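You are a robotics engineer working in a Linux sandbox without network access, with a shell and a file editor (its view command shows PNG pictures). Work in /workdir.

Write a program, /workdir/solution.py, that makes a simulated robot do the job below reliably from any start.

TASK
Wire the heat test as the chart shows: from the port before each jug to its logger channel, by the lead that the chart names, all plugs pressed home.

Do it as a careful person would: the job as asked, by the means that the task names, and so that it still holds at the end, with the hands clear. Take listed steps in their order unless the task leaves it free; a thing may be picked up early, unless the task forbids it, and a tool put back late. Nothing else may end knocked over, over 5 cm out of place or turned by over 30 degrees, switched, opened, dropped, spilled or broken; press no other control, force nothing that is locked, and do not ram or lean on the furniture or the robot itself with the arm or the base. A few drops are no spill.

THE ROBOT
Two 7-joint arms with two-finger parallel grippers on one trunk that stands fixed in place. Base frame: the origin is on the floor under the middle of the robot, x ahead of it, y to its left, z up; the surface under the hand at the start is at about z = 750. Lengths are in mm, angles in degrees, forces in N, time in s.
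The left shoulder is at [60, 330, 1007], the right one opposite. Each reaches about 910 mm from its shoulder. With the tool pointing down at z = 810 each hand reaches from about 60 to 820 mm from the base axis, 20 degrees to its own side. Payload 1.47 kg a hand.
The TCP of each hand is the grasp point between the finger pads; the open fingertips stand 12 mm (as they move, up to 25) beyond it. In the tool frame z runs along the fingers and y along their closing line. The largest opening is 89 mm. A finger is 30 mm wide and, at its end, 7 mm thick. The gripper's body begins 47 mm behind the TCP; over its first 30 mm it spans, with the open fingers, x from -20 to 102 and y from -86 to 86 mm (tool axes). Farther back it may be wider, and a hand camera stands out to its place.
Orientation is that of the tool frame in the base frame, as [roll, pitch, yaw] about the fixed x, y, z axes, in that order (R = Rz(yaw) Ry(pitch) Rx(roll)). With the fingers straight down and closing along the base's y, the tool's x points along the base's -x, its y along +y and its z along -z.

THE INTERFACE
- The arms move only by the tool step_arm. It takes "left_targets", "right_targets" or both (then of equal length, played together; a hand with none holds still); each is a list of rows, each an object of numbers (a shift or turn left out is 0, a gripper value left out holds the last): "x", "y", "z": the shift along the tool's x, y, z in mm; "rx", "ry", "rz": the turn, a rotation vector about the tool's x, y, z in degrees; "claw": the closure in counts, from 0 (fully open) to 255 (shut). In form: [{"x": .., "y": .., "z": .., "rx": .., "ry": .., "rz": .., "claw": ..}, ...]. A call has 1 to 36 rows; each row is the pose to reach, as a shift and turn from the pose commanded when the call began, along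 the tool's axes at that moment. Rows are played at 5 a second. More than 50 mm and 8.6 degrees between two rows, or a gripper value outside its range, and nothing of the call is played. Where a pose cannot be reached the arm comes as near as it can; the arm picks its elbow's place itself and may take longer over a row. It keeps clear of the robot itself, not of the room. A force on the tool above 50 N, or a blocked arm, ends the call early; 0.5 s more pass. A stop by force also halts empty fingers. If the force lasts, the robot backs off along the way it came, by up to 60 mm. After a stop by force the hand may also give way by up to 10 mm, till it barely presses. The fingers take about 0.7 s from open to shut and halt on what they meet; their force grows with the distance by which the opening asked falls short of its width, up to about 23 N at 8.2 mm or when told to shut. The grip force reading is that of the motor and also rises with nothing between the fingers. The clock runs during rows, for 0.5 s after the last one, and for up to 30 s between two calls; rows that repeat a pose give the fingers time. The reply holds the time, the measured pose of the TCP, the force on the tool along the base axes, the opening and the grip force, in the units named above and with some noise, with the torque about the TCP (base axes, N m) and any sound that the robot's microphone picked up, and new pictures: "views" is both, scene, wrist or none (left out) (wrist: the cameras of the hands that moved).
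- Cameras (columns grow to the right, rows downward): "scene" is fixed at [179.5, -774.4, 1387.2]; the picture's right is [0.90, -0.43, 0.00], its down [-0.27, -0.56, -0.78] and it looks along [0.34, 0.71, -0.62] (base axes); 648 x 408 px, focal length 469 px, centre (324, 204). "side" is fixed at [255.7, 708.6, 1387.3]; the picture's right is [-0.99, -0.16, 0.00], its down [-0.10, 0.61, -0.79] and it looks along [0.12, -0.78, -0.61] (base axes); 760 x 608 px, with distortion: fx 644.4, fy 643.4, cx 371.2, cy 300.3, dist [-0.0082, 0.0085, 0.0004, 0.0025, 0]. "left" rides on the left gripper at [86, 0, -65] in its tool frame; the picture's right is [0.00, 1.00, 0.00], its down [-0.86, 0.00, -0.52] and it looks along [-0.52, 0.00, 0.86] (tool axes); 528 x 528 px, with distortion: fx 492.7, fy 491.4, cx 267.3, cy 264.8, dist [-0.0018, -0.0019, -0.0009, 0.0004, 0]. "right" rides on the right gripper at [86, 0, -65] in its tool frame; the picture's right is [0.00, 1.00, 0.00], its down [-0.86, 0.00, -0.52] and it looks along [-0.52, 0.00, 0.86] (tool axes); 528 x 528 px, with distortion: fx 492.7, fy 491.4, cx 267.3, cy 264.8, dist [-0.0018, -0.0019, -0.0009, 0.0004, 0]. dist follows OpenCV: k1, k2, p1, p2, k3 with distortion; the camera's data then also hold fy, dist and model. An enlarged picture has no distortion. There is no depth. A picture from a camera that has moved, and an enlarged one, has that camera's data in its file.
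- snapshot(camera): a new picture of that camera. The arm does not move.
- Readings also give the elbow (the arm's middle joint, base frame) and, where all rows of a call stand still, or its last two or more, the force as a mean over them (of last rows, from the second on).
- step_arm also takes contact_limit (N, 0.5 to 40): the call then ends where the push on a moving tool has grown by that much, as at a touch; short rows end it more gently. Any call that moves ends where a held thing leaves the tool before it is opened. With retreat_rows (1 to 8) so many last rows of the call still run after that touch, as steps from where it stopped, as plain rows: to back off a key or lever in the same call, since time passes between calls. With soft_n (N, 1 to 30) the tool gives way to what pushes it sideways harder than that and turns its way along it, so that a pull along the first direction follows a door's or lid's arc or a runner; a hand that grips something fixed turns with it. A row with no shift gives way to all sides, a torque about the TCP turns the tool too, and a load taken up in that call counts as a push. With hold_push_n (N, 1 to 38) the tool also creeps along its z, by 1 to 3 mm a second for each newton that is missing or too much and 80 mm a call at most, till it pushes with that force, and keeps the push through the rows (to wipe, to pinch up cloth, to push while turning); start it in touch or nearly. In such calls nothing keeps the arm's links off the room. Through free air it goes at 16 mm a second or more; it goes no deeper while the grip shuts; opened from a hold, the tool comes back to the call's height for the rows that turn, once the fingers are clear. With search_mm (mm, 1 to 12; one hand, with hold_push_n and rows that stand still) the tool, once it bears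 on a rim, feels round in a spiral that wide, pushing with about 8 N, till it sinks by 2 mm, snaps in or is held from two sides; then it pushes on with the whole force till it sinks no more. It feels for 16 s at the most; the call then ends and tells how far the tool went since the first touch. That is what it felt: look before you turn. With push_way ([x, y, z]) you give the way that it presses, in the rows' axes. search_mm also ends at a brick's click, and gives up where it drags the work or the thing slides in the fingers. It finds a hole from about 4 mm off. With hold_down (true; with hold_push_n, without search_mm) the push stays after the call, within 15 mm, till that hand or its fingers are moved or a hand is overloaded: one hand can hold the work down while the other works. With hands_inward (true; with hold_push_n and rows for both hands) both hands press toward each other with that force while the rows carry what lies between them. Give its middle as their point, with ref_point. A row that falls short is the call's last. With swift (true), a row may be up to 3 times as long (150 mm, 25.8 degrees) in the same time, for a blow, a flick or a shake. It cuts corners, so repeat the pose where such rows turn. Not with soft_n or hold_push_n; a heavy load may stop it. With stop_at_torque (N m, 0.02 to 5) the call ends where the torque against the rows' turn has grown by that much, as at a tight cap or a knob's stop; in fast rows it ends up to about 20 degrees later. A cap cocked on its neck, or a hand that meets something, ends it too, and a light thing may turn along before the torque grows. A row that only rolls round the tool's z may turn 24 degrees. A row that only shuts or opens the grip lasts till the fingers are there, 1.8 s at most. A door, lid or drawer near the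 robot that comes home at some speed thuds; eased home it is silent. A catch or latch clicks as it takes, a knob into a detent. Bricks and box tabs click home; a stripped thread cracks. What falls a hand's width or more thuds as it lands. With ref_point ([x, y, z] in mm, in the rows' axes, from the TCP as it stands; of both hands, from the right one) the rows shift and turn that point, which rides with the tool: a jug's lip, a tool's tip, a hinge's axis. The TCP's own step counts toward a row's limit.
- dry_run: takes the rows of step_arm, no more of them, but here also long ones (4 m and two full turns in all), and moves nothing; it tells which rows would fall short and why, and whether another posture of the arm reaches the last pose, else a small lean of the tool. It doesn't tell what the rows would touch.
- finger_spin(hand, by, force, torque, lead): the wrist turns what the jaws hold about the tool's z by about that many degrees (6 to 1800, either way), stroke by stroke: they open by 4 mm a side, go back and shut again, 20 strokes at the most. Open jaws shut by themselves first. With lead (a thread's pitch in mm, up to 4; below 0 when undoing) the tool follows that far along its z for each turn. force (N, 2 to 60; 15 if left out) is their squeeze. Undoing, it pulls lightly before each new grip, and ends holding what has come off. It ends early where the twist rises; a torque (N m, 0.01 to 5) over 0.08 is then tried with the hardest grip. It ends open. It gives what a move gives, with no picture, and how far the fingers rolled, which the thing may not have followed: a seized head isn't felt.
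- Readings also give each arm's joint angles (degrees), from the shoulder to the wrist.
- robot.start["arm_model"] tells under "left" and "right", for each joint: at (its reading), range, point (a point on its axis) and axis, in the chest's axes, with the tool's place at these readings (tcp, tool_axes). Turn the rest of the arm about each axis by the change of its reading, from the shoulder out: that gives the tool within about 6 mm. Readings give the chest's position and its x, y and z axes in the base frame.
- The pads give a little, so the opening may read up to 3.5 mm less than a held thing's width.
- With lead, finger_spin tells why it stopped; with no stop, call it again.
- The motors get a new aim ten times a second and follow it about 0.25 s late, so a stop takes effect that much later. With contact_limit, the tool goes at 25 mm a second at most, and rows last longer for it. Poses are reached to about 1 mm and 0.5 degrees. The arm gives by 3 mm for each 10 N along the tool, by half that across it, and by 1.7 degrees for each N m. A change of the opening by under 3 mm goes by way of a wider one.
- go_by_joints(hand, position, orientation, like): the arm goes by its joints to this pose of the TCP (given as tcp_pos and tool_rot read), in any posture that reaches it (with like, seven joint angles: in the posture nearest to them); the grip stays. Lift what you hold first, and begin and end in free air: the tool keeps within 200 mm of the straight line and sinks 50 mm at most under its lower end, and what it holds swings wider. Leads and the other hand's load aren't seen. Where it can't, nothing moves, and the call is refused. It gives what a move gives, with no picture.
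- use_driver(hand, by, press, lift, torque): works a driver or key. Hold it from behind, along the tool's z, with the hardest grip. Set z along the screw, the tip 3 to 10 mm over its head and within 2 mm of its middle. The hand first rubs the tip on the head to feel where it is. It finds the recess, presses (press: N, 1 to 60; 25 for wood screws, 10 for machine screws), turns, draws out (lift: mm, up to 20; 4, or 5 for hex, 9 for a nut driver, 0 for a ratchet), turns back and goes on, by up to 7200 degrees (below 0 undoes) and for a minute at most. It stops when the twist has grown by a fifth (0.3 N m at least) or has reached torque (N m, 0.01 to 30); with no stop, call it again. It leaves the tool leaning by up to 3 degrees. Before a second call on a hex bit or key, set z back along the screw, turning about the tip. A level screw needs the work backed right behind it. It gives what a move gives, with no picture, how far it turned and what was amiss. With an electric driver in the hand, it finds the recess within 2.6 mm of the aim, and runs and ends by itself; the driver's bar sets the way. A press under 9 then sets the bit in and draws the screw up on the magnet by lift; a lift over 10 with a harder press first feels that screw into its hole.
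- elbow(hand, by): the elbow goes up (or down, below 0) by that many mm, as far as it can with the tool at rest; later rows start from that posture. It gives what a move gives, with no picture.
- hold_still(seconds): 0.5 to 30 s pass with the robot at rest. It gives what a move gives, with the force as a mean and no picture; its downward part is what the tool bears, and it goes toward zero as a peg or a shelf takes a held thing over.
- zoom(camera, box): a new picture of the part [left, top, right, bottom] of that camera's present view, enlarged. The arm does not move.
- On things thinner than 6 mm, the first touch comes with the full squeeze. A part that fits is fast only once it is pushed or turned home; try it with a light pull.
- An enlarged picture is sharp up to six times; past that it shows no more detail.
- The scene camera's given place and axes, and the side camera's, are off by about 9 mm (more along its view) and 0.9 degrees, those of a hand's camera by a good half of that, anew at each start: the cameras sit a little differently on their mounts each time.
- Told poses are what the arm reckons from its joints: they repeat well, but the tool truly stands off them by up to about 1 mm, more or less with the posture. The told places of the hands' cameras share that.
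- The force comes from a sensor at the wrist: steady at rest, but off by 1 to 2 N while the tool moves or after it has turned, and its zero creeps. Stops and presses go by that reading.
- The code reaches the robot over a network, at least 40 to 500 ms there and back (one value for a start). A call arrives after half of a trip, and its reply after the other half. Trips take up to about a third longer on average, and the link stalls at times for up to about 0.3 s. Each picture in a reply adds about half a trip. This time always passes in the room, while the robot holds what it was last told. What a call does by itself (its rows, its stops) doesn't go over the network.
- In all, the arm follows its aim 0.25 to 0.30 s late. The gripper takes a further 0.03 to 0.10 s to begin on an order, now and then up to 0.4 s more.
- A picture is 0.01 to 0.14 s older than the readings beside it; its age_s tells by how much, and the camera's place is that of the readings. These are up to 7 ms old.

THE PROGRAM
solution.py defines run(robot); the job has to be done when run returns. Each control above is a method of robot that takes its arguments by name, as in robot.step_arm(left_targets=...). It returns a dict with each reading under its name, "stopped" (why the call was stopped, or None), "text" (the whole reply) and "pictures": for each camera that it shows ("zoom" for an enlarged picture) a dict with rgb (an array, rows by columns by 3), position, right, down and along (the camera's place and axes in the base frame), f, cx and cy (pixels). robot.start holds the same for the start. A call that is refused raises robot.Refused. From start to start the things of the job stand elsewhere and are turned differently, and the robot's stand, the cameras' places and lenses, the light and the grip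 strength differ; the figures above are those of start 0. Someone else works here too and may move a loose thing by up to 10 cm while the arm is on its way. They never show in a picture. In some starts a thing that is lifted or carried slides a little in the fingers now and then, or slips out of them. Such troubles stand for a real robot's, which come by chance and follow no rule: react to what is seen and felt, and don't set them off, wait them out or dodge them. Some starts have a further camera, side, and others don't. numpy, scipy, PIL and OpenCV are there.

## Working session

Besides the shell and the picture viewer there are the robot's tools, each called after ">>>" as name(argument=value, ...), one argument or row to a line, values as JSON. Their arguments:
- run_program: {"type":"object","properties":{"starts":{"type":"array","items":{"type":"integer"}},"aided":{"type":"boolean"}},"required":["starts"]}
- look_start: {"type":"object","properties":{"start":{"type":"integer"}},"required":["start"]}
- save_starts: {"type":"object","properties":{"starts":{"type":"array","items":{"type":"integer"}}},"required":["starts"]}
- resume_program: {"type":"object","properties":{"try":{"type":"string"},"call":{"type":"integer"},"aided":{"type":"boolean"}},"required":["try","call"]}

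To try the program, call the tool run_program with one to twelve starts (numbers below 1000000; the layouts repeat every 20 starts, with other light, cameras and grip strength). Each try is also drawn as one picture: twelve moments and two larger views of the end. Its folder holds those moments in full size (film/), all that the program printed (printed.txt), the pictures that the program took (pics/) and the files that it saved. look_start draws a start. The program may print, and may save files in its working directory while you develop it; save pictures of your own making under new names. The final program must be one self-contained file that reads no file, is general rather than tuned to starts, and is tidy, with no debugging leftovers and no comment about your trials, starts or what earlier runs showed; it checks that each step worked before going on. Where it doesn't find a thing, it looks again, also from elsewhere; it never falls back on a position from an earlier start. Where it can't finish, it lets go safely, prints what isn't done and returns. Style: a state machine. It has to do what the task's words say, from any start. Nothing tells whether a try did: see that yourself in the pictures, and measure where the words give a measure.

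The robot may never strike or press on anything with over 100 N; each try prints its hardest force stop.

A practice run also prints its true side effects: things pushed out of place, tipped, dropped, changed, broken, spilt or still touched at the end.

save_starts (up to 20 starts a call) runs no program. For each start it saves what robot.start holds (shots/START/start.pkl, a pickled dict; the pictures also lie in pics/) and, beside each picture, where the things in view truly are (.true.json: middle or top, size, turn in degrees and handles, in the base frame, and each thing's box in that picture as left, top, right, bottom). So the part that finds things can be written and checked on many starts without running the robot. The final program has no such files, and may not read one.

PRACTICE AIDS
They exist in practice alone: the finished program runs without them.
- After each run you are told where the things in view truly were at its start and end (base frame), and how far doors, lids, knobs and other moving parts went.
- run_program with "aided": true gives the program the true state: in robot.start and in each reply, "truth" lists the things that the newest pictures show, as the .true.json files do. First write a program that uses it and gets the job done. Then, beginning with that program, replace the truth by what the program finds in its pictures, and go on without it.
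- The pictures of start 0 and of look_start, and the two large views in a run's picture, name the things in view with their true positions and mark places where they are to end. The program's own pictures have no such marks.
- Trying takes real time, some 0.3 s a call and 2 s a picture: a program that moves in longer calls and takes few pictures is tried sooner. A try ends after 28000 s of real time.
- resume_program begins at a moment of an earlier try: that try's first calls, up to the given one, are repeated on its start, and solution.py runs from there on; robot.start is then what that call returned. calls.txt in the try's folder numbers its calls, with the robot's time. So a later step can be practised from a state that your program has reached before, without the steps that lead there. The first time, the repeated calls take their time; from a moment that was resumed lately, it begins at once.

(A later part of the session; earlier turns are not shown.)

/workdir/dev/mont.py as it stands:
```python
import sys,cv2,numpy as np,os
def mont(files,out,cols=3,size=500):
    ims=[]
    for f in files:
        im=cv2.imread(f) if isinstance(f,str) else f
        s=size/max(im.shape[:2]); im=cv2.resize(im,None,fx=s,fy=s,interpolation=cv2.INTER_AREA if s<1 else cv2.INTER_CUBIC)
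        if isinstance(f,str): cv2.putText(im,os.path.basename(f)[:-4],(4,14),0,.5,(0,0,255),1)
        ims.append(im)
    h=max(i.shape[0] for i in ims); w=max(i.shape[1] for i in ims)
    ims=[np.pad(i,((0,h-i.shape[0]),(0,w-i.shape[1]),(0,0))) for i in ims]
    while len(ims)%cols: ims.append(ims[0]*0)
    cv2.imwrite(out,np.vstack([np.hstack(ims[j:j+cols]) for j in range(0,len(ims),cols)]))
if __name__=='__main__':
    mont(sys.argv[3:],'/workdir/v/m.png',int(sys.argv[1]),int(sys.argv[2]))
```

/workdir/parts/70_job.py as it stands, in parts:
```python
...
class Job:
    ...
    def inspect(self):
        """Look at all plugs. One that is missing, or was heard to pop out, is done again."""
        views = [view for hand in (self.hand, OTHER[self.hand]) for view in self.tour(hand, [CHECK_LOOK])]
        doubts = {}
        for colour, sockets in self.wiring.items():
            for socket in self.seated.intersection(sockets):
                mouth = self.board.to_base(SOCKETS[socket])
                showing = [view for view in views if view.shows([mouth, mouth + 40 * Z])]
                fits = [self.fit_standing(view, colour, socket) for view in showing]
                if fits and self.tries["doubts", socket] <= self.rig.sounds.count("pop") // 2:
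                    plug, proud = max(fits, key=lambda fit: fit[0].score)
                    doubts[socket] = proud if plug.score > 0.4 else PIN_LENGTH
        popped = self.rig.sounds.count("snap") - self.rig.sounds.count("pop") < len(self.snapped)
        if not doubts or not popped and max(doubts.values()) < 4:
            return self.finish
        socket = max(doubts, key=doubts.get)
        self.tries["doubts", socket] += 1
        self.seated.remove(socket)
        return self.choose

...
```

```bash
cd /workdir; cat parts/50_rig.py parts/60_plans.py; cat dev/tap.py; cat dev/tr.sh; cat dev/show.py
```

```text
# ---------------------------------------------------------------- moving and looking

CAMERA_IN_TOOL = np.array([86.0, 0.0, -65.0])
CAMERA_LEAN = 31.2
WORK_POSTURE = np.array([-45.0, -30.0, 75.0, 120.0, 10.0, 70.0, 115.0])
REST_POSTURE = np.array([-45.0, 0.0, 0.0, 100.0, -10.0, 70.0, 80.0])


def camera_pose(target, distance, heading, slant):
    """The tool's pose whose camera looks at target along heading, slant degrees off straight down."""
    axes = turn(Z, heading) @ turn(Y, CAMERA_LEAN - slant) @ TOOL_DOWN
    along = turn(Z, heading) @ turn(Y, -slant) @ -Z
    return Pose(np.asarray(target) - distance * along - axes @ CAMERA_IN_TOOL, axes)


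def closure(opening):
    """The gripper's counts for an opening."""
    return int(round(np.interp(opening, [0, 16.1, 32.9, 54.1, 88.8], [255, 210, 160, 100, 0])))


class ArmModel:
    """An arm's kinematics, to choose postures with room in all joints."""

    def __init__(self, start, hand):
        model, chest = start["arm_model"][hand], np.array(start["chest position"])
        self.side = SIDE[hand]
        self.zero, self.limits = np.array(model["at"]), np.array(model["range"])
        self.points, self.axes = np.array(model["point"]) + chest, unit(model["axis"])
        self.tool = Pose(np.array(model["tcp"]) + chest,
                         Rotation.from_matrix(np.array(model["tool_axes"]).T).as_matrix())

    def forward(self, joints):
        """For rows of joint angles: tool places, tool axes, and the joints' points and axes."""
        spin, shift = np.tile(np.eye(3), (len(joints), 1, 1)), np.zeros((len(joints), 3))
        points, axes = [], []
        for point, axis, angles in zip(self.points, self.axes, (joints - self.zero).T):
            points.append(spin @ point + shift)
            axes.append(spin @ axis)
            spin = spin @ turn(angles[:, None] * axis, 1)
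            shift = points[-1] - spin @ point
        return spin @ self.tool.place + shift, spin @ self.tool.axes, np.stack(points, 1), np.stack(axes, 1)

    def solve(self, pose, joints, rounds=40, margin=10):
        """Bring rows of joint angles to a pose; also tells which of them got there."""
        for _ in range(rounds):
            place, axes, points, hinges = self.forward(joints)
            error = np.c_[(pose.place - place) / 300,
                          Rotation.from_matrix(pose.axes @ axes.transpose(0, 2, 1)).as_rotvec()]
            effect = np.concatenate([np.cross(hinges, place[:, None] - points) / 300, hinges], 2)
            normal = effect.transpose(0, 2, 1) @ effect + 1e-3 * np.eye(6)
            step = (effect @ np.linalg.solve(normal, error[..., None]))[..., 0]
            step /= np.maximum(1, abs(step).max(1) / 0.4)[:, None]
            joints = np.clip(joints + np.degrees(step), self.limits[:, 0] + margin, self.limits[:, 1] - margin)
        return joints, np.linalg.norm(error, axis=1) < 0.01

    def posture(self, pose, like=WORK_POSTURE):
        """Joint angles near like for a pose, elbow up and on its own side, or None."""
        seeds = like + np.random.default_rng(0).normal(0, 35, (60, 7))
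        joints, reached = self.solve(pose, seeds)
        elbows = self.forward(joints)[2][:, 3]
        joints = joints[reached & (elbows[:, 2] > 1050) & (elbows[:, 1] * self.side > 50)]
        if len(joints) == 0:
            return None
        room = np.minimum(joints - self.limits[:, 0], self.limits[:, 1] - joints)
        strain = ((joints - like) ** 2 + 10 * np.maximum(40 - room, 0) ** 2).sum(1)
        return joints[strain.argmin()]


class Rig:
    """The robot's calls in terms of base-frame poses; keeps the newest readings and sounds."""

    def __init__(self, robot):
        self.robot, self.reading = robot, robot.start
        self.mounts = {hand: np.zeros(6) for hand in SIDE}
        self.arms = {hand: ArmModel(robot.start, hand) for hand in SIDE}
        self.sounds = []
        self.tool_in_camera = {}
        for hand in SIDE:
            camera, tool = told_camera(robot.start["pictures"][hand]), self.pose(hand)
            self.tool_in_camera[hand] = Pose(camera.from_base(tool.place), camera.axes.T @ tool.axes)

    def view(self, hand, picture):
        camera, tool = told_camera(picture), self.tool_in_camera[hand]
        tool = Pose(camera.to_base(tool.place), camera.axes @ tool.axes)
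        return View(picture, hand, self.mounts[hand], tool, self.width(hand))

    def start_view(self, hand):
        return self.view(hand, self.robot.start["pictures"][hand])

    def note(self, reply):
        self.reading = reply
        for line in reply["text"].splitlines():
            if line.startswith("heard:"):
                self.sounds += [word.strip() for word in line[6:].split(",")]
        return reply

    def pose(self, hand):
        axes = Rotation.from_euler("xyz", self.reading[f"{hand}_tool_rot"], degrees=True).as_matrix()
        return Pose(np.array(self.reading[f"{hand}_tcp_pos"], float), axes)

    def force(self, hand):
        return np.array(self.reading[f"{hand}_contact_force"], float)

    def width(self, hand):
        return self.reading[f"{hand}_width"]

    def joints(self, hand):
        return np.array(self.reading[f"{hand}_joint angles"], float)

    def play(self, hand, rows, **options):
        return self.note(self.robot.step_arm(**{f"{hand}_targets": rows}, **options))

    def move(self, hand, *goals, step=40.0, opening=None, settle=0, **options):
        """Go along straight lines through these poses; tells whether the last was reached."""
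        path = [self.pose(hand)]
        for goal in goals:
            path += path[-1].steps_to(goal, step, 7.5)
        path = path[1:] + path[-1:] * settle
        for first in range(0, len(path), 22):
            here = self.pose(hand)
            if not here.near(path[first], 49, 8.5):
                return False
            rows = [here.row_to(pose) for pose in path[first:first + 22]]
            if opening is not None:
                rows[0]["claw"] = closure(opening)
            if self.play(hand, rows, **options)["stopped"]:
                return False
        return self.pose(hand).near(goals[-1], 6, 3)

    def can_move(self, hand, *goals):
        path = [self.pose(hand)]
        for goal in goals:
            path += path[-1].steps_to(goal, 100, 15)
        try:
            reply = self.robot.dry_run(**{f"{hand}_targets": [path[0].row_to(pose) for pose in path[1:]]})
        except self.robot.Refused:
            return False
        return "every row is in reach" in reply["text"]

    def swing(self, hand, goal, like=WORK_POSTURE):
        """Go to a pose by the joints, into a roomy posture near like."""
        posture = self.arms[hand].posture(goal, like)
        if posture is None:
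            return False
        angles = Rotation.from_matrix(goal.axes).as_euler("xyz", degrees=True)
        try:
            reply = self.robot.go_by_joints(hand=hand, position=goal.place.tolist(),
                                            orientation=angles.tolist(), like=posture.tolist())
        except self.robot.Refused:
            return False
        return not self.note(reply)["stopped"] and self.pose(hand).near(goal, 6, 3)

    def travel(self, hand, *goals, **options):
        """Go through poses in free air: in straight lines if the joints allow, else by the joints."""
        if self.can_move(hand, *goals):
            return self.move(hand, *goals, **options)
        if len(goals) > 1:
            return all(self.travel(hand, goal, **options) for goal in goals)
        return self.swing(hand, goals[0]) and self.move(hand, goals[0], **options)

    def nudge(self, hand, shift):
        """Shift the commanded pose, keeping any push that it exerts; gives the force at rest after it."""
        rows = [dict(zip("xyz", (part * shift @ self.pose(hand).axes).tolist())) for part in (0.5, 1, 1, 1)]
        self.play(hand, rows)
        return self.force(hand)

    def grip(self, hand, opening):
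        return self.play(hand, [{"claw": closure(opening)}])

    def look(self, hand):
        return self.view(hand, self.robot.snapshot(camera=hand)["pictures"][hand])


# ---------------------------------------------------------------- grasps and free space

OPEN, AJAR = 88.8, 23.0
FINGERTIP = np.array([0.0, 0.0, 25.0])

# Solids are boxes (low corner, high corner) grown by a radius. These stand fixed in the board's frame.
FIXTURES = ([((-2000, -2000, -100), (2000, 2000, 0), 0), ((-55, -335, 0), (160, 335, 9), 0),
             ((-44, -93, 0), (50, 93, 55), 0)]
            + [((-44, y - 21, 0), (-12, y + 21, z), 0) for _, y, z in PORTS]
            + [((75, y, 0), (75, y, 185), 54) for _, y, _ in PORTS])


def box_points(low, high, step):
    spans = [np.linspace(a, b, int(np.ceil(abs(b - a) / step)) + 1) for a, b in zip(low, high)]
    return np.stack(np.meshgrid(*spans), -1).reshape(-1, 3)


def hand_points(opening):
    """Points that fill the fingers, knuckles, palm, camera and wrist, in the tool's frame."""
    pad = opening / 2
    half = np.vstack([box_points((-15, pad, 5), (15, pad + 7.5, 25), 4),
                      box_points((-15, pad, -20), (15, pad + 13, 5), 7),
                      box_points((-18, pad, -50), (18, pad + 42, -22), 12),
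                      box_points((-22, 0, -130), (32, 60, -47), 20),
                      box_points((-62, 0, -128), (-30, 30, -86), 20),
                      box_points((78, 0, -98), (110, 22, -62), 16),
                      box_points((-45, 0, -280), (45, 45, -130), 30)])
    return np.vstack([half, half * [1, -1, 1]])


class Space:
    """What the hand has to keep clear of: the fixtures and these plugs."""

    def __init__(self, board, plugs):
        beads = [(a, BODY_RADIUS) for a in np.arange(-28, 0, 4)] + [(a, PIN_RADIUS) for a in np.arange(-39, 30, 3)]
        solids = FIXTURES + [(*[board.from_base(plug.at(along))] * 2, radius)
                             for plug in plugs for along, radius in beads]
        self.board = board
        self.low, self.high, self.radius = (np.array(column, np.float32) for column in zip(*solids))

    def room(self, pose, opening=AJAR):
        """The hand's least distance from the solids, below zero where it is inside one."""
        points = self.board.from_base(pose.to_base(hand_points(opening))).astype(np.float32)[:, None]
        gaps = np.maximum(self.low - points, points - self.high)
        return (np.linalg.norm(np.maximum(gaps, 0), axis=2) + np.minimum(gaps.max(2), 0) - self.radius).min()

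    def admits(self, poses):
        """Whether the hand stays clear on straight lines from the first of these poses through the others."""
        return all(self.room(pose) > 0 for a, b in itertools.pairwise(poses) for pose in a.steps_to(b, 20, 6))


@dataclass(frozen=True)
class Grasp:
    """A way to pinch a plug. With the default place, lean and facing it can go into a socket."""
    along: float = -15.5  # where on the plug's axis the fingertips' middle is
    lean: float = 45.0    # of the hand, away from its camera
    facing: int = 1       # 1 with the camera toward the pin, -1 toward the cable
    roll: float = 0.0     # round the plug's axis
    spare: float = 8.0    # between the open fingers and the plug

    @property
    def inserts(self):
        return (self.along, self.lean, self.facing) == (Grasp.along, Grasp.lean, Grasp.facing)

    @property
    def width(self):
        return 2 * (BODY_RADIUS if self.along < 0 else PIN_RADIUS)

    @property
    def opening(self):
        return self.width + self.spare

    def up(self, plug):
        """The side from which the fingers come: the top, or the front of a plug that hangs."""
        side = Z if abs(plug.way[2]) < 0.8 else -X
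        return turn(plug.way, self.roll) @ unit(side - (side @ plug.way) * plug.way)

    def pose(self, plug, height=0.0):
        """The tool's pose, so far short of where the fingers reach the underside of the plug's body."""
        way, up = self.facing * plug.way, self.up(plug)
        axes = np.c_[way, np.cross(way, up), -up] @ turn(Y, self.lean)
        tip = plug.at(self.along) + (15 * abs(np.sin(np.radians(self.lean))) - BODY_RADIUS + height) * up
        return Pose(tip - axes @ FINGERTIP, axes)

    def held(self, colour):
        """A plug held just so, in the tool's frame."""
        plug = Plug(colour, np.zeros(3), X)
        return plug.within(self.pose(plug))


# The grasps to choose from, the best first. Those that cannot insert serve to lay a plug out afresh.
GRASPS = ([Grasp(roll=roll, spare=spare) for roll in (0, 12, -12, 35, -35) for spare in (8, 4.5)]
          + [Grasp(along, lean, facing, roll, 6) for along in (-15, -4, -26, 12, 20, 28) for roll in (0, 12, -12)
             for lean in (0, 25, 45, -25, -45) for facing in (1, -1)])


def holding_pose(held, tip, way, side):
    """The tool's pose that gives the held plug this tip and way, with the hand on this side of it."""
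    normal = unit(np.cross(Y, held.way))
    normal *= -np.sign(normal[2])
    axes = np.c_[way, side, np.cross(way, side)] @ np.c_[held.way, normal, np.cross(held.way, normal)].T
    return Pose(tip - axes @ held.at(PIN_LENGTH), axes)




# ---- development tap: logs every call and keeps the pictures
import pickle as _pickle, time as _time, traceback as _tb
class Tap:
    def __init__(s,robot):
        s._r=robot; s.start=robot.start; s.Refused=robot.Refused; s.log=[]; s.n=0; s.tag=None; s.f=open('trace.txt','w'); s.last=robot.start; s.truth=None; s.job=None
    def __getattr__(s,name):
        fn=getattr(s._r,name)
        def call(**kw):
            s.n+=1
            h=kw.get('hand') or kw.get('camera') or ('left' if 'left_targets' in kw else 'right')
            try: r=fn(**kw)
            except s.Refused as e:
                print(s.n,name,h,'REFUSED',e,file=s.f,flush=True); raise
            opt={k:(len(v) if 'targets' in k else v) for k,v in kw.items() if k not in('hand','camera','position','orientation','like','push_way')}
            if 'left_tcp_pos' in r:
                s.last=r
                print(s.n,name,h,opt,'t',r['time'],r[h+'_tcp_pos'],r[h+'_tool_rot'],'F',r[h+'_contact_force'],'w',r[h+'_width'],'q',[round(a) for a in r[h+'_joint angles']],'e',r[h+'_ft_torque'],[t[:200] for t in r['text'].split('chest axes')[1].split('\n')[1:]] or '',file=s.f,flush=True)
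            else: print(s.n,name,h,opt,r['text'][:200].replace('\n',' '),'pic',len(s.log),file=s.f,flush=True)
            if r.get('pictures'):
                s.truth=r.get('truth')
                pics={k:{**p,'rgb':cv2.imencode('.png',np.ascontiguousarray(p['rgb']))[1]} for k,p in r['pictures'].items()}
                j=s.job; pl=lambda p:p and (p.colour,p.shoulder,p.way,p.score)
                s.log.append(dict(tag=s.tag,n=s.n,hand=h,pictures=pics,truth=r.get('truth'),reading={k:v for k,v in s.last.items() if k not in('pictures','text')},colour=j.colour,socket=j.socket,plug=pl(j.plug),held=pl(j.held),seated=set(j.seated)))
            return r
        return call
def run(robot):
    global fit_plug
    tap=Tap(robot); job=tap.job=Job(tap)
    np.set_printoptions(precision=1,suppress=True,linewidth=170)
    def true(p):
        T=[(p.at(-5)-t['centre'],t['tilt']) for t in tap.truth or [] if t['name']==p.colour+' plug']
        return 'err %s tilt %s'%min(T,key=lambda t:np.linalg.norm(t[0])) if T else ''
    fp=fit_plug
    def fit_plug(views,plug,*a,**k):
        p=fp(views,plug,*a,**k)
        if tap.tag not in('read','find') or p.score>.7: print('     fit',p.colour,job.board.from_base(p.shoulder),'head',round(np.degrees(np.arctan2(p.way[1],p.way[0]))),'tilt',round(angle_between(p.way,-Z),1),'s',round(p.score,2),'moved',p.shoulder-plug.shoulder,true(p),file=tap.f)
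        return p
    seq=[]
    def wrap(name):
        fn=getattr(job,name)
        def state(*a):
            tap.tag=name; seq.append(name if name!='find' else '\n'+job.colour); print('==',name,job.colour,job.hand,job.socket,job.grasp if name=='aim' and job.grasp!=Grasp() else '',file=tap.f,flush=True)
            r=fn(*a)
            if name=='align': print('     mouth',job.board.from_base(job.mouth)-SOCKETS[job.socket],'held',job.held.at(-25.),round(np.degrees(np.arctan2(job.held.way[2],job.held.way[0])),1),file=tap.f)
            after(job,tap,name)
            return r
        setattr(job,name,state)
    names=list(Job.__dict__)
    for n in names[names.index('survey'):names.index('finish')+1]: wrap(n)
    try: job.run()
    except Exception: print(_tb.format_exc())
    finally:
        print(' '.join(seq).replace('close_in plan aim pinch lift carry align enter press release choose','OK').replace('OK \n','OK; '),'| t',tap.last['time'],'calls',tap.n,'pics',len(tap.log),dict(Counter(job.rig.sounds)))
        _pickle.dump((tap.log,dict(board=job.board and (job.board.origin,job.board.yaw),mounts=job.rig.mounts,start=robot.start)),open('log.pkl','wb'))
def after(job,tap,name): pass
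#!/bin/bash
grep -v -e snapshot -e 'every row is in reach' $1/trace.txt | sed -E "s/step_arm //; s/'(left|right)_targets': //; s/ e \[[^]]*\]//; s/, /,/g; s/the force on the tool changed by as much as was asked.*/TOUCH/; s/; the commanded pose[^']*//" | cut -c1-${2:-210}
exec(open('/workdir/dev/lib.py').read())
# show.py cols size run:idx,idx run:idx ...
ims=[]
for a in sys.argv[3:]:
    d,I=a.split(':'); log,ex=loadrun('runs/'+d)
    for i in I.split(','):
        E=[(int(i),log[int(i)])] if i.lstrip('-').isdigit() else [(k,e) for k,e in enumerate(log) if e['tag']==i]
        for k,e in E:
            im=list(e['pictures'].values())[0]['rgb'][:,:,::-1].astype(np.uint8).copy(); cv2.putText(im,f"{d[4:]} {k} {e['tag']} {e.get('colour')}",(4,18),0,.6,(0,0,255),2); ims.append(im)
mont(ims,'v/m.png',int(sys.argv[1]),int(sys.argv[2]))
```

```bash
cd /workdir; sed -i 's/if not doubts or not popped and max(doubts.values()) < 4:/if not doubts or not popped and max(doubts.values()) < 9:/' parts/70_job.py; cat parts/40_chart.py; cat parts/*.py dev/tap.py > solution.py; python -c "import solution"; cat dev/lib.py; ls runs
```

```text
# ---------------------------------------------------------------- the chart

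CHART_LEAN = 30.0
RULE_HEIGHTS = 277.0 - 44.7 * np.arange(4)  # of the ruled line over each row
RULE_END, JUG_COLUMN, LEAD_COLUMN, CHANNEL_COLUMN = 197.0, -176.0, -28.0, 152.0


@dataclass
class Chart:
    board: Board
    ahead: float
    yaw: float
    right: float = 0.0

    def picture(self, view, across, heights):
        """The chart's face, upright, at these places to the right of its middle and over the table."""
        across, heights = np.meshgrid(across + self.right, heights)
        face = np.dstack([(heights - 176) * np.tan(np.radians(CHART_LEAN)), -across, heights])
        return view.colours(self.board.to_base(face @ turn(Z, self.yaw).T + self.ahead * X))[0]


def find_chart(view, board):
    """The chart behind the board, from its ruled lines, or None."""
    across = np.arange(-420.0, 480.0, 3.0)
    window = np.arange(-150.0, RULE_END + 45, 3.0)
    pattern = np.sign(RULE_END - window) / len(window)
    heights = np.add.outer(RULE_HEIGHTS, (-3.5, 0, 3.5)).ravel()
    top, chart = 0.35, None
    for ahead, yaw in itertools.product(np.arange(240.0, 460.0, 3.0), np.arange(-24.0, 24.1, 1.0)):
        grey = Chart(board, ahead, yaw).picture(view, across, heights).mean(2)
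        ruled = ramp(np.minimum(grey[::3], grey[2::3]) / (grey[1::3] + 1), 1.01, 1.06).mean(0)
        scores = np.correlate(2 * ruled - 1, pattern)
        if scores.max() > top:
            top, chart = scores.max(), Chart(board, ahead, yaw, across[scores.argmax()] - window[0])
    return chart


def glyph(picture):
    """The shape of the largest dark mark in a picture, as a vector whose products are correlations."""
    grey = picture.mean(2)
    ink = ramp(grey, np.percentile(grey, 75) + 1, np.percentile(grey, 3))
    marks, count = ndimage.label(ink > 0.5)
    largest = np.argmax(ndimage.sum_labels(ink, marks, range(1, count + 1)))
    shape = cv2.resize(ink[ndimage.find_objects(marks)[largest]], (12, 20), interpolation=cv2.INTER_AREA)
    return unit(shape.ravel() - shape.mean() + 1e-9)


def channel_labels(views, board):
    """For each view that shows them all, the glyphs printed before the six channels."""
    grids = [board.to_base(level_grid(x - np.arange(10, 43, 0.5), y - np.arange(-13, 13, 0.5), z))
             for x, y, z in CHANNELS]
    return [[glyph(view.colours(grid)[0]) for grid in grids] for view in views
            if view.inside(view.project(grids)).all()]


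def port_colours(views, board):
    """The colour of each port, which is that of its jug, or None if one isn't seen."""
    ring = turn(np.arange(0, 360, 20.0)[:, None] * Z, 1) @ (9 * X)
    seen = [[view.colours(port + ring)[0] for view in views if find_socket(view, port, 3) is not None]
            for port in board.to_base(PORTS)]
    return np.array([np.median(np.vstack(colours), 0) for colours in seen]) if all(seen) else None


def tint(rgb):
    """Colours in terms that depend little on the light."""
    logs = np.log(rgb + 25)
    return logs - 0.6 * logs.mean(-1, keepdims=True)


def best_match(matches, needed):
    """For each row another column, so that they match best; None if that is poor or not clear."""
    rows, columns = np.shape(matches)
    ranked = sorted((np.array(matches)[range(rows), choice].mean(), choice)
                    for choice in itertools.permutations(range(columns), rows))
    return ranked[-1][1] if ranked[-1][0] > max(needed, ranked[-2][0] + 0.03) else None


def read_chart(view, board, labels, ports):
    """For each lead's colour its port and channel as indices of SOCKETS, or None if in doubt."""
    chart = find_chart(view, board)
    if chart is None:
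        return None
    jugs, leads, channels = [], [], []
    for middle in RULE_HEIGHTS - 22.5:
        cell = chart.picture(view, CHANNEL_COLUMN + np.arange(-30, 30, 0.5), middle - np.arange(-19, 19, 0.5))
        channels.append((np.array(labels) @ glyph(cell)).max(0))
        jug, lead = (np.median(chart.picture(view, column + np.arange(-9, 10), middle + np.arange(-3, 4)), (0, 1))
                     * 215 / np.median(cell + 1, (0, 1)) for column in (JUG_COLUMN, LEAD_COLUMN))
        jugs.append(1 - np.linalg.norm(tint(ports) - tint(jug), axis=1))
        leads.append([likeness(lead, colour) for colour in LEAD_HUES])
    columns = [best_match(leads, 0.8), best_match(jugs, 0.55), best_match(channels, 0.88)]
    if None in columns:
        return None
    return {list(LEAD_HUES)[lead]: (len(CHANNELS) + jug, channel) for lead, jug, channel in zip(*columns)}


import glob,pickle,time,sys,json,re,os
exec(''.join(open(f).read() for f in sorted(glob.glob('/workdir/parts/*.py'))))
sys.path.insert(0,'/workdir/dev')
from mont import mont
np.set_printoptions(precision=1,suppress=True,linewidth=170)
def loadrun(d):
    log,extra=pickle.load(open(d+'/log.pkl','rb'))
    st=extra.get('start') or pickle.load(open('/workdir/shots/%s/start.pkl'%re.search(r'start(\d+)',d)[1],'rb'))
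    class R: start=st
    rig=Rig(R); rig.mounts=extra.get('mounts') or rig.mounts
    extra['views0']=[rig.view(h,st['pictures'][h]) for h in SIDE]; extra['rig']=rig
    for e in log:
        for k,p in e['pictures'].items():
            p['rgb']=cv2.imdecode(p['rgb'],1)
            h=k if k in SIDE else e['hand']
            if h not in SIDE: continue
            rig.reading=e['reading']; e['view']=rig.view(h,p)
    return log,extra
def draw(view,plugs,im=None,scale=1):
    if im is None: im=cv2.resize(view.rgb[:,:,::-1].astype(np.uint8),None,fx=scale,fy=scale,interpolation=cv2.INTER_CUBIC)
    for p in plugs:
        uv=view.project(p.shoulder+OUTLINE_POINTS[:,:3]@outline_frames(view,p.shoulder[None],p.way[None])[0])
        for u in (uv+.5)*scale-.5: cv2.circle(im,(int(u[0]*16),int(u[1]*16)),16,(255,255,0),-1,cv2.LINE_AA,4)
    return im
002_start0
003_start0
004_start0
005_start1
005_start17
005_start7
006_start0
007_start10
008_start0
008_start14
008_start3
008_start9
009_start12
009_start14
009_start5
009_start9
```

>>> run_program(
  starts=[14,1,7,8],
  aided=true,
)

```text
start 14: the program ran to its end; ended at 591 s after 327 calls; force stops 0; side effects: none; picture: runs/010_start14/film.png
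truly, at the start (base frame, mm): yellow lead middle [392.0, 64.0, 753.0]; yellow plug middle [389.0, 348.0, 757.0], turned 1.0 degrees; yellow plug middle [391.0, -221.0, 757.0], turned 180.0 degrees; white lead middle [436.0, -59.0, 753.0]; white plug middle [429.0, 226.0, 757.0], turned 2.0 degrees; white plug middle [439.0, -344.0, 757.0], turned -180.0 degrees; orange lead middle [474.0, 40.0, 753.0]; orange plug middle [477.0, 325.0, 757.0], turned 0.0 degrees; orange plug middle [467.0, -245.0, 757.0], turned 178.0 degrees; purple lead middle [537.0, -70.0, 753.0]; purple plug middle [536.0, 215.0, 757.0], turned 0.0 degrees; purple plug middle [533.0, -355.0, 757.0], turned 179.0 degrees
truly, at the end (base frame, mm): yellow lead middle [588.0, 116.0, 824.0]; yellow plug middle [589.0, 255.0, 793.0], turned -22.0 degrees; yellow plug middle [617.0, 25.0, 809.0], turned -178.0 degrees; white lead middle [580.0, 12.0, 816.0]; white plug middle [589.0, 145.0, 793.0], turned -23.0 degrees; white plug middle [617.0, -65.0, 809.0], turned -174.0 degrees; orange lead middle [586.0, -47.0, 822.0]; orange plug middle [617.0, 55.0, 809.0], turned -5.0 degrees; orange plug middle [589.0, -185.0, 793.0], turned -150.0 degrees; purple lead middle [614.0, -152.0, 826.0]; purple plug middle [617.0, -35.0, 809.0], turned -7.0 degrees; purple plug middle [589.0, -295.0, 793.0], turned -155.0 degrees; brass guide bush middle [690.0, 660.0, 763.0], turned -90.0 degrees
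survey read choose 
purple OK; purple OK; orange OK; orange OK; white OK; white close_in plan aim pinch lift carry align enter align enter press release choose 
yellow OK; yellow OK inspect finish | t 590.9 calls 327 pics 45 {'rip': 4, 'snap': 8}

start 1: the program ran to its end; ended at 563 s after 396 calls; force stops 0; side effects: none; picture: runs/010_start1/film.png
truly, at the start (base frame, mm): yellow lead middle [405.0, 148.0, 753.0]; yellow plug middle [407.0, 432.0, 757.0], turned 178.0 degrees; yellow plug middle [416.0, -136.0, 758.0], turned -5.0 degrees; white lead middle [438.0, -6.0, 754.0]; white plug middle [515.0, 263.0, 757.0], turned 157.0 degrees; white plug middle [429.0, -286.0, 757.0], turned 1.0 degrees; orange lead middle [489.0, 116.0, 753.0]; orange plug middle [497.0, 401.0, 757.0], turned -2.0 degrees; orange plug middle [476.0, -169.0, 757.0], turned 177.0 degrees; purple lead middle [523.0, -11.0, 753.0]; purple plug middle [533.0, 274.0, 757.0], turned 177.0 degrees; purple plug middle [513.0, -295.0, 757.0], turned -2.0 degrees
truly, at the end (base frame, mm): yellow lead middle [590.0, 168.0, 825.0]; yellow plug middle [589.0, 305.0, 793.0], turned -23.0 degrees; yellow plug middle [617.0, 75.0, 812.0], turned 165.0 degrees; white lead middle [551.0, 71.0, 798.0]; white plug middle [589.0, 195.0, 793.0], turned -59.0 degrees; white plug middle [617.0, -15.0, 809.0], turned -156.0 degrees; orange lead middle [605.0, 51.0, 832.0]; orange plug middle [617.0, 105.0, 813.0], turned -95.0 degrees; orange plug middle [589.0, -135.0, 793.0], turned -101.0 degrees; purple lead middle [612.0, -101.0, 823.0]; purple plug middle [617.0, 15.0, 809.0], turned -23.0 degrees; purple plug middle [589.0, -245.0, 793.0], turned -136.0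 degrees
survey read choose 
purple OK; purple OK; white OK; white close_in plan aim pinch lift carry align enter align enter press release choose 
orange OK; orange OK regrip press release choose 
yellow OK; yellow OK regrip press release choose inspect finish | t 562.7 calls 396 pics 47 {'rip': 4, 'snap': 6}

start 7: the program ran to its end; ended at 524 s after 340 calls; force stops 0; side effects: none; picture: runs/010_start7/film.png
truly, at the start (base frame, mm): yellow lead middle [310.0, 211.0, 753.0]; yellow plug middle [347.0, 493.0, 757.0], turned -9.0 degrees; yellow plug middle [259.0, -70.0, 757.0], turned 172.0 degrees; white lead middle [311.0, 53.0, 754.0]; white plug middle [290.0, 333.0, 757.0], turned 15.0 degrees; white plug middle [297.0, -231.0, 757.0], turned -180.0 degrees; orange lead middle [332.0, 88.0, 753.0]; orange plug middle [302.0, 367.0, 758.0], turned -150.0 degrees; orange plug middle [332.0, -197.0, 757.0], turned 0.0 degrees; purple lead middle [378.0, 111.0, 753.0]; purple plug middle [373.0, 396.0, 757.0], turned 1.0 degrees; purple plug middle [377.0, -174.0, 757.0], turned 180.0 degrees
truly, at the end (base frame, mm): yellow lead middle [424.0, 207.0, 808.0]; yellow plug middle [439.0, 355.0, 793.0], turned -29.0 degrees; yellow plug middle [467.0, 125.0, 809.0], turned -156.0 degrees; white lead middle [443.0, 110.0, 829.0]; white plug middle [439.0, 245.0, 793.0], turned -23.0 degrees; white plug middle [467.0, 35.0, 809.0], turned -174.0 degrees; orange lead middle [435.0, 51.0, 817.0]; orange plug middle [467.0, 155.0, 809.0], turned -7.0 degrees; orange plug middle [439.0, -85.0, 793.0], turned -137.0 degrees; purple lead middle [462.0, -49.0, 827.0]; purple plug middle [467.0, 65.0, 809.0], turned -6.0 degrees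; purple plug middle [439.0, -195.0, 793.0], turned -158.0 degrees; brass guide bush middle [540.0, 760.0, 763.0], turned -90.0 degrees; brass guide bush middle [600.0, 760.0, 763.0], turned -90.0 degrees; grey spacer middle [520.0, 890.0, 772.0], turned -90.0 degrees; black thumb nut middle [660.0, 765.0, 757.0], turned -90.0 degrees
survey read choose 
purple OK; purple OK; orange OK; orange close_in plan aim pinch lift lay_down choose 
orange OK; yellow OK; yellow OK; white OK; white OK inspect finish | t 523.6 calls 340 pics 47 {'rip': 4, 'snap': 8}

start 8: the program ran to its end; ended at 488 s after 316 calls; force stops 0; side effects: none; picture: runs/010_start8/film.png
truly, at the start (base frame, mm): yellow lead middle [249.0, 58.0, 753.0]; yellow plug middle [236.0, 342.0, 757.0], turned 4.0 degrees; yellow plug middle [262.0, -227.0, 758.0], turned -10.0 degrees; white lead middle [258.0, -47.0, 754.0]; white plug middle [271.0, 238.0, 757.0], turned -2.0 degrees; white plug middle [240.0, -330.0, 757.0], turned 176.0 degrees; orange lead middle [323.0, 53.0, 753.0]; orange plug middle [307.0, 338.0, 757.0], turned 3.0 degrees; orange plug middle [334.0, -232.0, 757.0], turned -178.0 degrees; purple lead middle [374.0, -37.0, 753.0]; purple plug middle [357.0, 247.0, 757.0], turned 3.0 degrees; purple plug middle [386.0, -322.0, 757.0], turned -178.0 degrees; wiring chart middle [774.0, -110.0, 926.0], turned -90.0 degrees
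truly, at the end (base frame, mm): yellow lead middle [439.0, 75.0, 829.0]; yellow plug middle [439.0, 255.0, 793.0], turned -23.0 degrees; yellow plug middle [467.0, 25.0, 809.0], turned -176.0 degrees; white lead middle [409.0, 12.0, 807.0]; white plug middle [439.0, 145.0, 793.0], turned -25.0 degrees; white plug middle [467.0, -65.0, 809.0], turned -179.0 degrees; orange lead middle [433.0, -46.0, 820.0]; orange plug middle [467.0, 55.0, 809.0], turned -5.0 degrees; orange plug middle [439.0, -185.0, 793.0], turned -156.0 degrees; purple lead middle [462.0, -148.0, 825.0]; purple plug middle [467.0, -35.0, 809.0], turned -6.0 degrees; purple plug middle [439.0, -295.0, 793.0], turned -156.0 degrees; brass guide bush middle [540.0, 660.0, 763.0], turned -90.0 degrees; grey spacer middle [520.0, 790.0, 772.0], turned -90.0 degrees; brass guide bush middle [600.0, 660.0, 763.0], turned -90.0 degrees; grey spacer middle [595.0, 790.0, 772.0], turned -90.0 degrees
survey read choose 
purple OK; purple OK; orange OK; orange OK; white OK; white OK; yellow OK; yellow OK inspect finish | t 488.1 calls 316 pics 44 {'rip': 3, 'snap': 8}
```

```bash
cd /workdir; dev/tr.sh runs/010_start1 170 > /tmp/t1; grep -n '^== \(press\|regrip\)' /tmp/t1; awk '/^== align orange left 0|^== align orange right 0/{f=1} f{print} /^== find yellow/{if(f) exit}' /tmp/t1 | sed -E 's/ q \[[^]]*\]//' | head -90
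```

```text
91:== press purple right 9 
144:== press purple left 3 
194:== press white left 7 
262:== press white right 4 
312:== press orange right 8 
362:== press orange left 0 
385:== regrip orange left 0 
391:== press orange left 0 
442:== press yellow left 6 
488:== press yellow right 1 
511:== regrip yellow right 1 
517:== press yellow right 1 
== align orange left 0 
     fit orange [  0.2  74.2 105.9] head 84 tilt 0.7 s 0.86 moved [ 0.1  0.2 -0.8] err [ 0.5 -0.4  1.1] tilt 6
     fit orange [ -0.4  74.6 105.5] head 148 tilt 7.2 s 0.99 moved [-0.5  0.5 -1.2] err [ 0.5 -0.3  0.7] tilt 6
     mouth [-0.1 -0.4  0.2] held [-8.2  0.3 21.6] 38.3
== enter orange left 0 
236 left {4,'contact_limit': 6} t 332.1 [599.0,114.8,871.8] [179.4,52.0,147.6] F [0.1,0.0,-0.2] w 14.7 
237 left {10,'contact_limit': 11} t 334.6 [598.7,116.3,858.1] [-179.8,51.3,148.3] F [-0.9,1.0,-0.7] w 14.7 
== press orange left 0 
238 left {4} t 336.0 [599.2,116.3,855.4] [-179.9,51.5,148.2] F [-1.2,1.3,2.6] w 14.7 
239 left {4} t 337.4 [599.0,116.4,851.6] [-179.9,51.6,148.2] F [-0.6,0.7,3.1] w 14.7 
240 left {4} t 338.8 [599.1,116.5,848.7] [-179.9,51.6,148.2] F [-1.3,0.6,4.5] w 14.7 
241 left {4} t 340.2 [599.0,116.0,847.2] [180.0,52.1,148.1] F [-0.7,0.7,8.2] w 14.7 
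242 left {4} t 341.6 [599.2,116.3,843.8] [179.9,52.1,148.1] F [-1.1,1.0,8.9] w 14.7 
243 left {4} t 343.0 [599.2,116.3,840.0] [-179.9,52.1,148.1] F [-1.5,0.5,9.1] w 14.7 
244 left {4} t 344.4 [598.8,116.3,838.5] [179.8,52.5,148.0] F [-0.9,1.3,12.8] w 14.7 
245 left {4} t 345.8 [599.2,116.2,837.7] [179.7,52.9,147.9] F [-1.6,2.0,17.8] w 14.7 
246 left {4} t 347.1 [599.4,115.9,837.1] [179.7,53.3,147.8] F [-2.1,1.7,22.2] w 14.7 
247 left {4} t 348.5 [599.4,115.9,836.9] [179.6,53.6,147.6] F [-1.8,1.4,24.5] w 14.7 
248 left {4} t 349.9 [599.5,115.8,836.6] [179.5,53.7,147.6] F [-1.8,1.5,25.7] w 14.7 
249 left {4} t 351.3 [599.6,116.0,836.2] [179.5,54.0,147.6] F [-0.8,0.7,27.2] w 14.7 
250 left {4} t 352.7 [599.7,116.0,835.7] [179.5,54.0,147.6] F [-1.2,0.9,28.3] w 14.7 
251 left {4} t 354.1 [599.7,116.0,835.7] [179.5,54.0,147.6] F [-1.2,0.8,28.0] w 14.7 
252 left {4} t 355.5 [599.9,116.2,835.5] [179.5,54.2,147.6] F [0.5,0.0,28.0] w 14.7 
253 left {4} t 356.9 [599.8,116.2,835.2] [179.4,54.2,147.6] F [0.2,0.1,29.2] w 14.7 
254 left {4} t 358.3 [600.0,116.2,835.2] [179.7,53.8,147.8] F [0.8,-0.7,22.4] w 14.7 
== release orange left 0 
255 left {1} t 360.1 [599.9,116.3,836.0] [179.7,53.8,147.8] F [-0.4,0.0,-0.1] w 20.8 
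256 left {9} t 362.5 [569.8,136.2,958.8] [179.9,51.5,148.1] F [-0.6,-0.1,-0.3] w 20.8 
258 left {8} t 365.3 [408.3,154.9,1166.9] [180.0,-1.0,140.3] F [0.2,-0.2,-0.1] w 88.8 
== choose orange left 0 
== regrip orange left 0 
259 go_by_joints left {} t 368.9 [408.1,153.1,1167.2] [-179.9,-1.2,140.2] F [0.0,-0.1,-0.4] w 88.8 
261 left {11} t 372.3 [574.5,132.8,884.2] [-179.9,44.9,148.3] F [-0.1,0.1,0.1] w 20.4 
     fit orange [-0.5 75.  58.3] head 90 tilt 0.1 s 1.13 moved [-0.5  0.  -2.7] err [ 0.9 -0.5  0.6] tilt 1
263 left {15,'contact_limit': 6} t 376.8 [600.6,116.4,841.4] [-179.9,44.9,148.3] F [0.2,-0.3,0.2] w 20.4 
264 left {1} t 377.8 [600.6,116.1,841.7] [180.0,45.4,148.2] F [-0.4,-1.3,0.9] w 14.7 
== press orange left 0 
265 left {4} t 379.2 [600.6,116.2,841.6] [-179.9,45.7,148.3] F [-2.5,-0.9,7.7] w 14.7 
266 left {4} t 380.6 [601.0,115.8,841.5] [179.8,45.9,148.1] F [-2.7,-0.7,13.5] w 14.7 
267 left {4} t 382.0 [601.2,115.7,841.0] [179.8,46.4,148.1] F [-4.2,-0.3,19.8] w 14.7 
268 left {4} t 383.4 [601.2,115.5,839.9] [179.9,46.8,148.2] F [-4.1,-0.7,23.4] w 14.7 
269 left {4} t 384.8 [601.3,115.4,839.3] [179.9,47.0,148.1] F [-3.4,-1.2,25.8] w 14.7 
270 left {4} t 386.2 [601.2,115.3,839.2] [179.8,47.0,148.1] F [-2.3,-0.6,25.9] w 14.7 
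271 left {4} t 387.6 [600.9,115.5,838.3] [179.8,47.1,148.2] F [-2.8,-0.4,27.5] w 14.7 
272 left {4} t 389.0 [600.7,115.6,838.3] [179.8,47.3,148.2] F [-1.1,-0.8,27.3] w 14.7 
273 left {4} t 390.4 [600.7,115.6,837.9] [179.8,47.3,148.2] F [-1.6,-0.6,28.6] w 14.7 
274 left {4} t 391.7 [600.6,115.5,837.9] [179.7,47.3,148.2] F [-0.9,-0.1,28.8] w 14.7 
275 left {4} t 393.1 [600.6,115.4,837.8] [179.7,47.3,148.2] F [-0.9,0.0,28.9] w 14.7 
276 left {4} t 394.5 [600.8,115.3,837.5] [179.7,47.4,148.2] F [-1.0,0.4,29.9] w 14.7 
277 left {4} t 395.9 [600.8,115.3,837.4] [179.7,47.4,148.2] F [-1.0,0.1,29.8] w 14.7 
278 left {4} t 397.3 [600.7,115.3,837.3] [179.7,47.5,148.2] F [0.4,-0.4,29.9] w 14.7 
279 left {4} t 398.7 [600.6,115.3,837.3] [179.7,47.5,148.2] F [0.4,-0.3,29.7] w 14.7 
280 left {4} t 400.1 [600.6,115.3,837.3] [179.7,47.5,148.2] F [0.2,-0.3,29.9] w 14.7 
281 left {4} t 401.5 [600.4,115.2,837.4] [179.5,47.0,148.1] F [3.1,-0.2,19.4] w 14.7 
== release orange left 0 
282 left {1} t 403.5 [600.4,115.2,838.5] [179.5,47.0,148.1] F [0.1,-0.1,-0.6] w 20.8 
283 left {9} t 406.1 [571.4,130.4,965.9] [179.7,45.0,147.7] F [0.3,-0.1,-0.4] w 20.8 
285 left {7} t 408.3 [407.8,154.3,1167.5] [179.8,-1.1,140.5] F [0.3,0.1,-0.5] w 88.4 
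== choose orange left 0 
== find yellow left None 
```

```bash
cd /workdir; python dev/show.py 4 480 010_start1:align,regrip,inspect | tail -1; grep -n '^== align' /tmp/t1
```

```text
81:== align purple right 9 
137:== align purple left 3 
187:== align white left 7 
240:== align white right 4 
255:== align white right 4 
302:== align orange right 8 
355:== align orange left 0 
435:== align yellow left 6 
481:== align yellow right 1 
```

View /workdir/v/m.png

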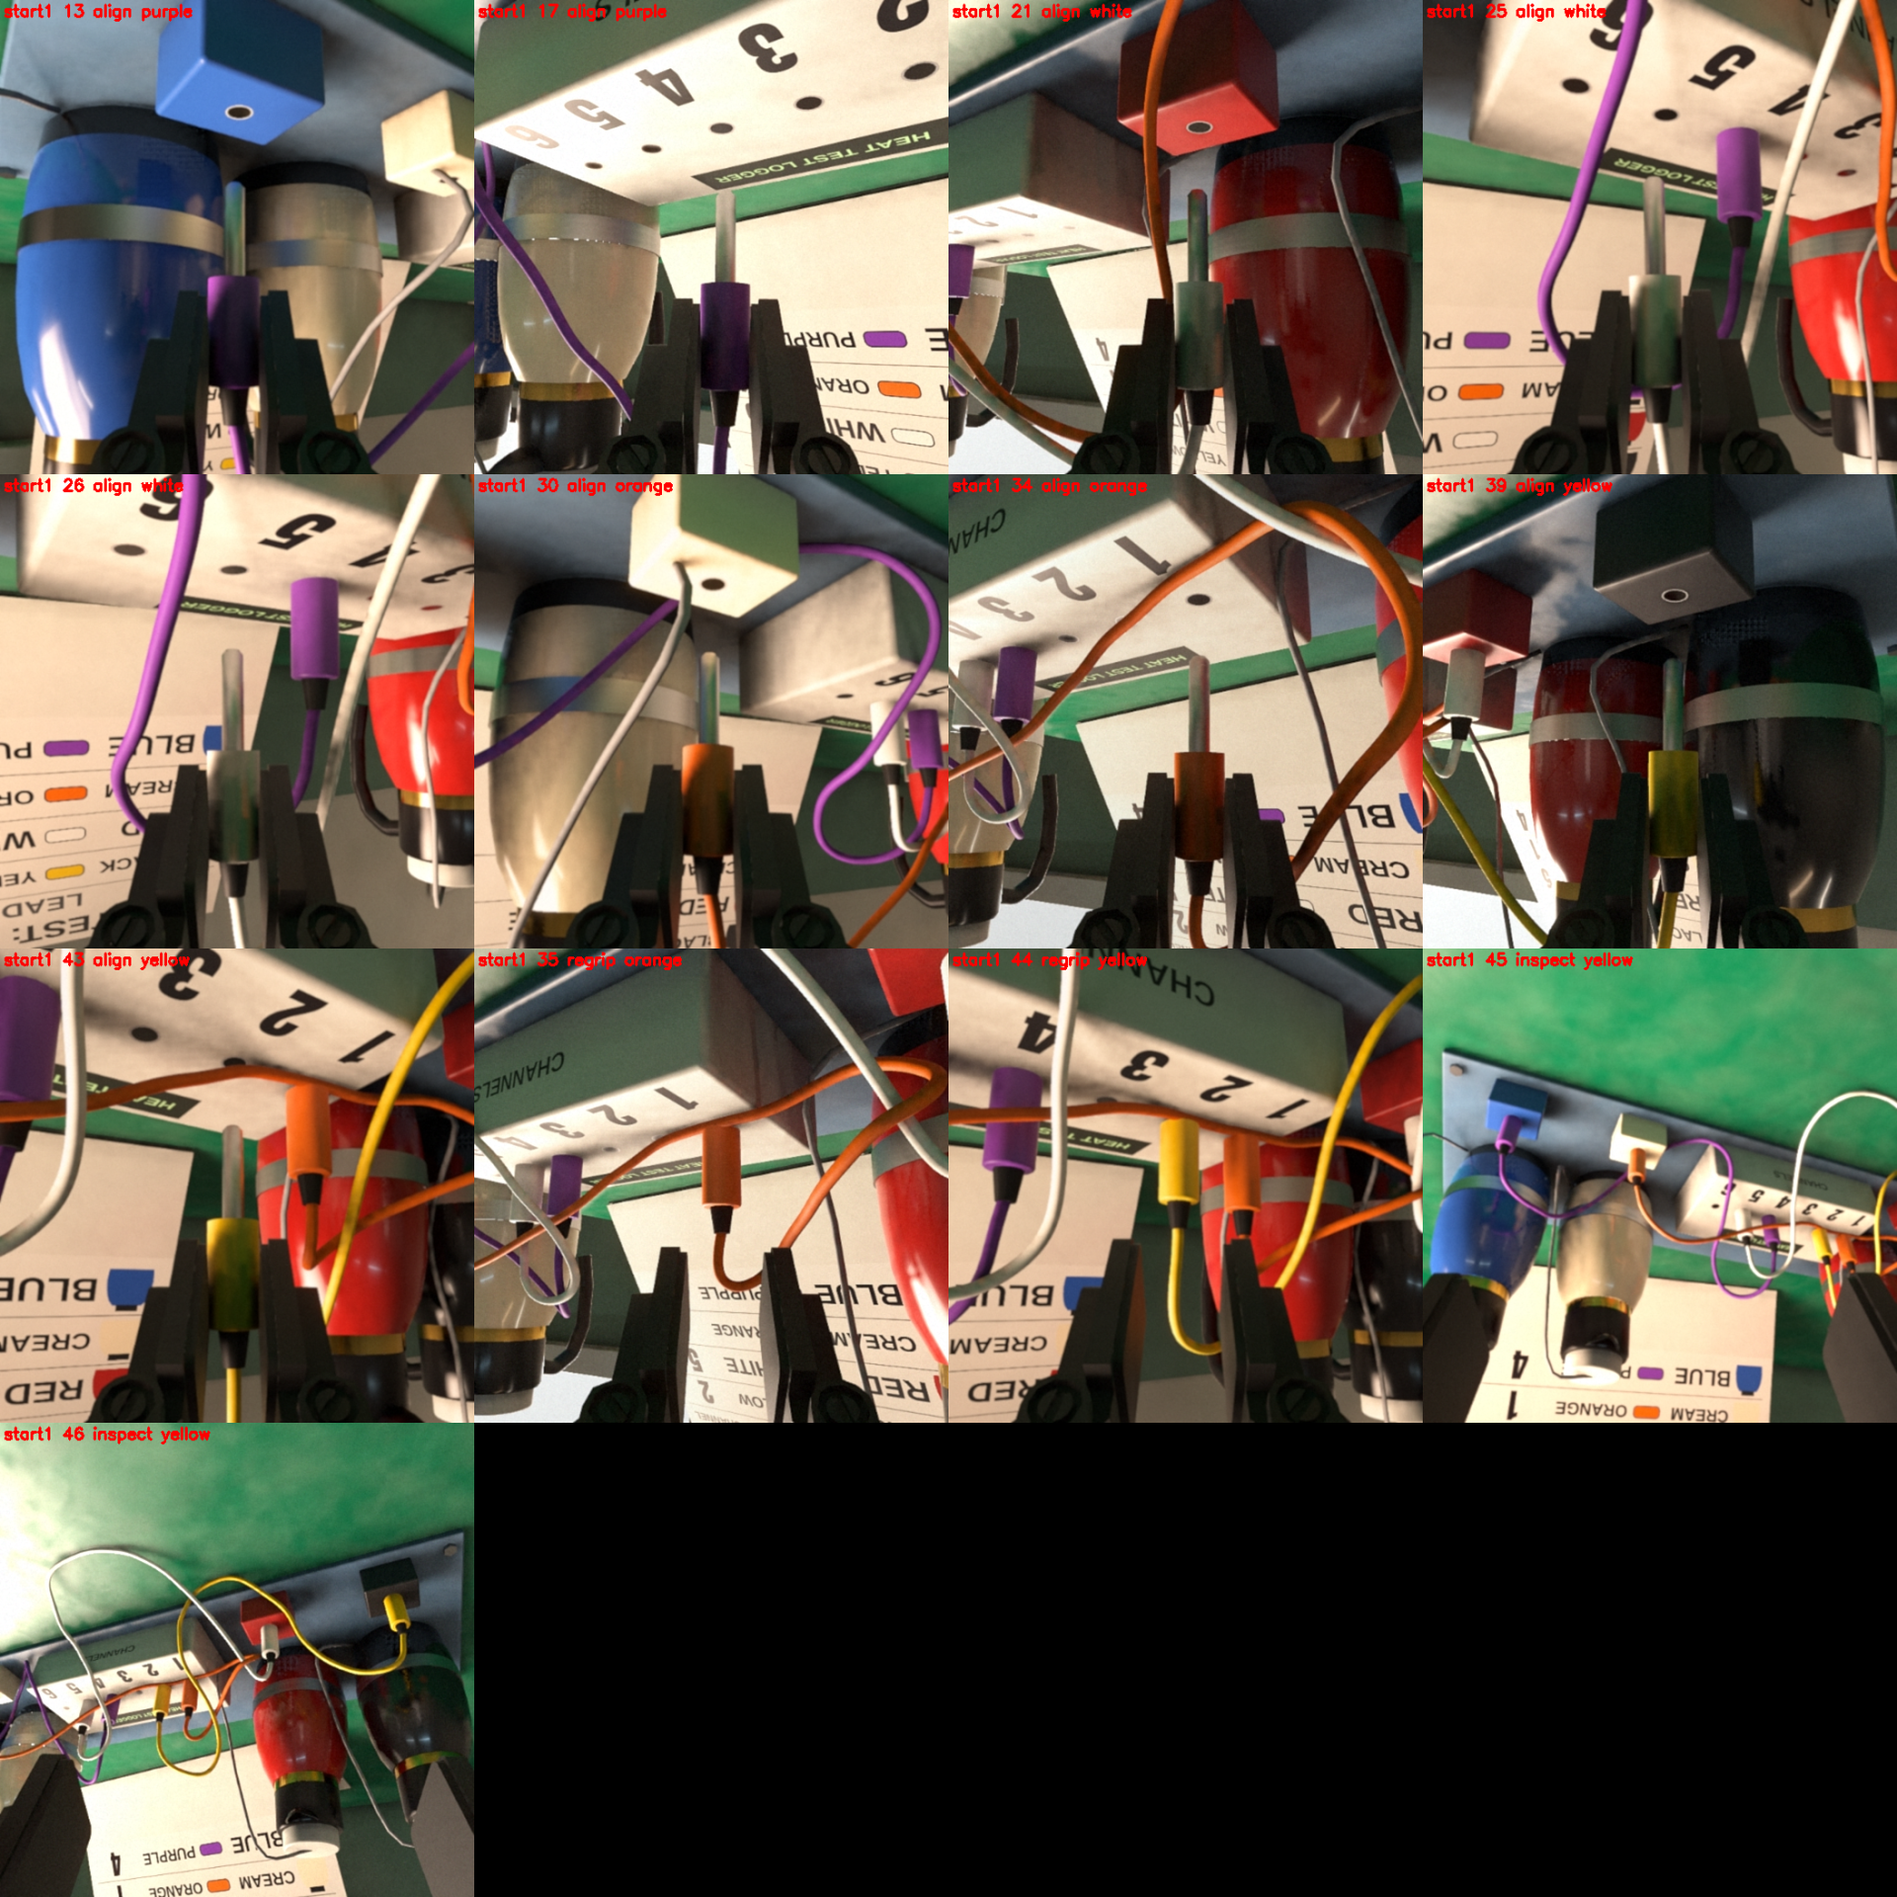

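```bash
cd /workdir; python dev/show.py 3 528 010_start1:4,9,14,18,19,20,22,27,31 | tail -1
```

```text
(no output)
```

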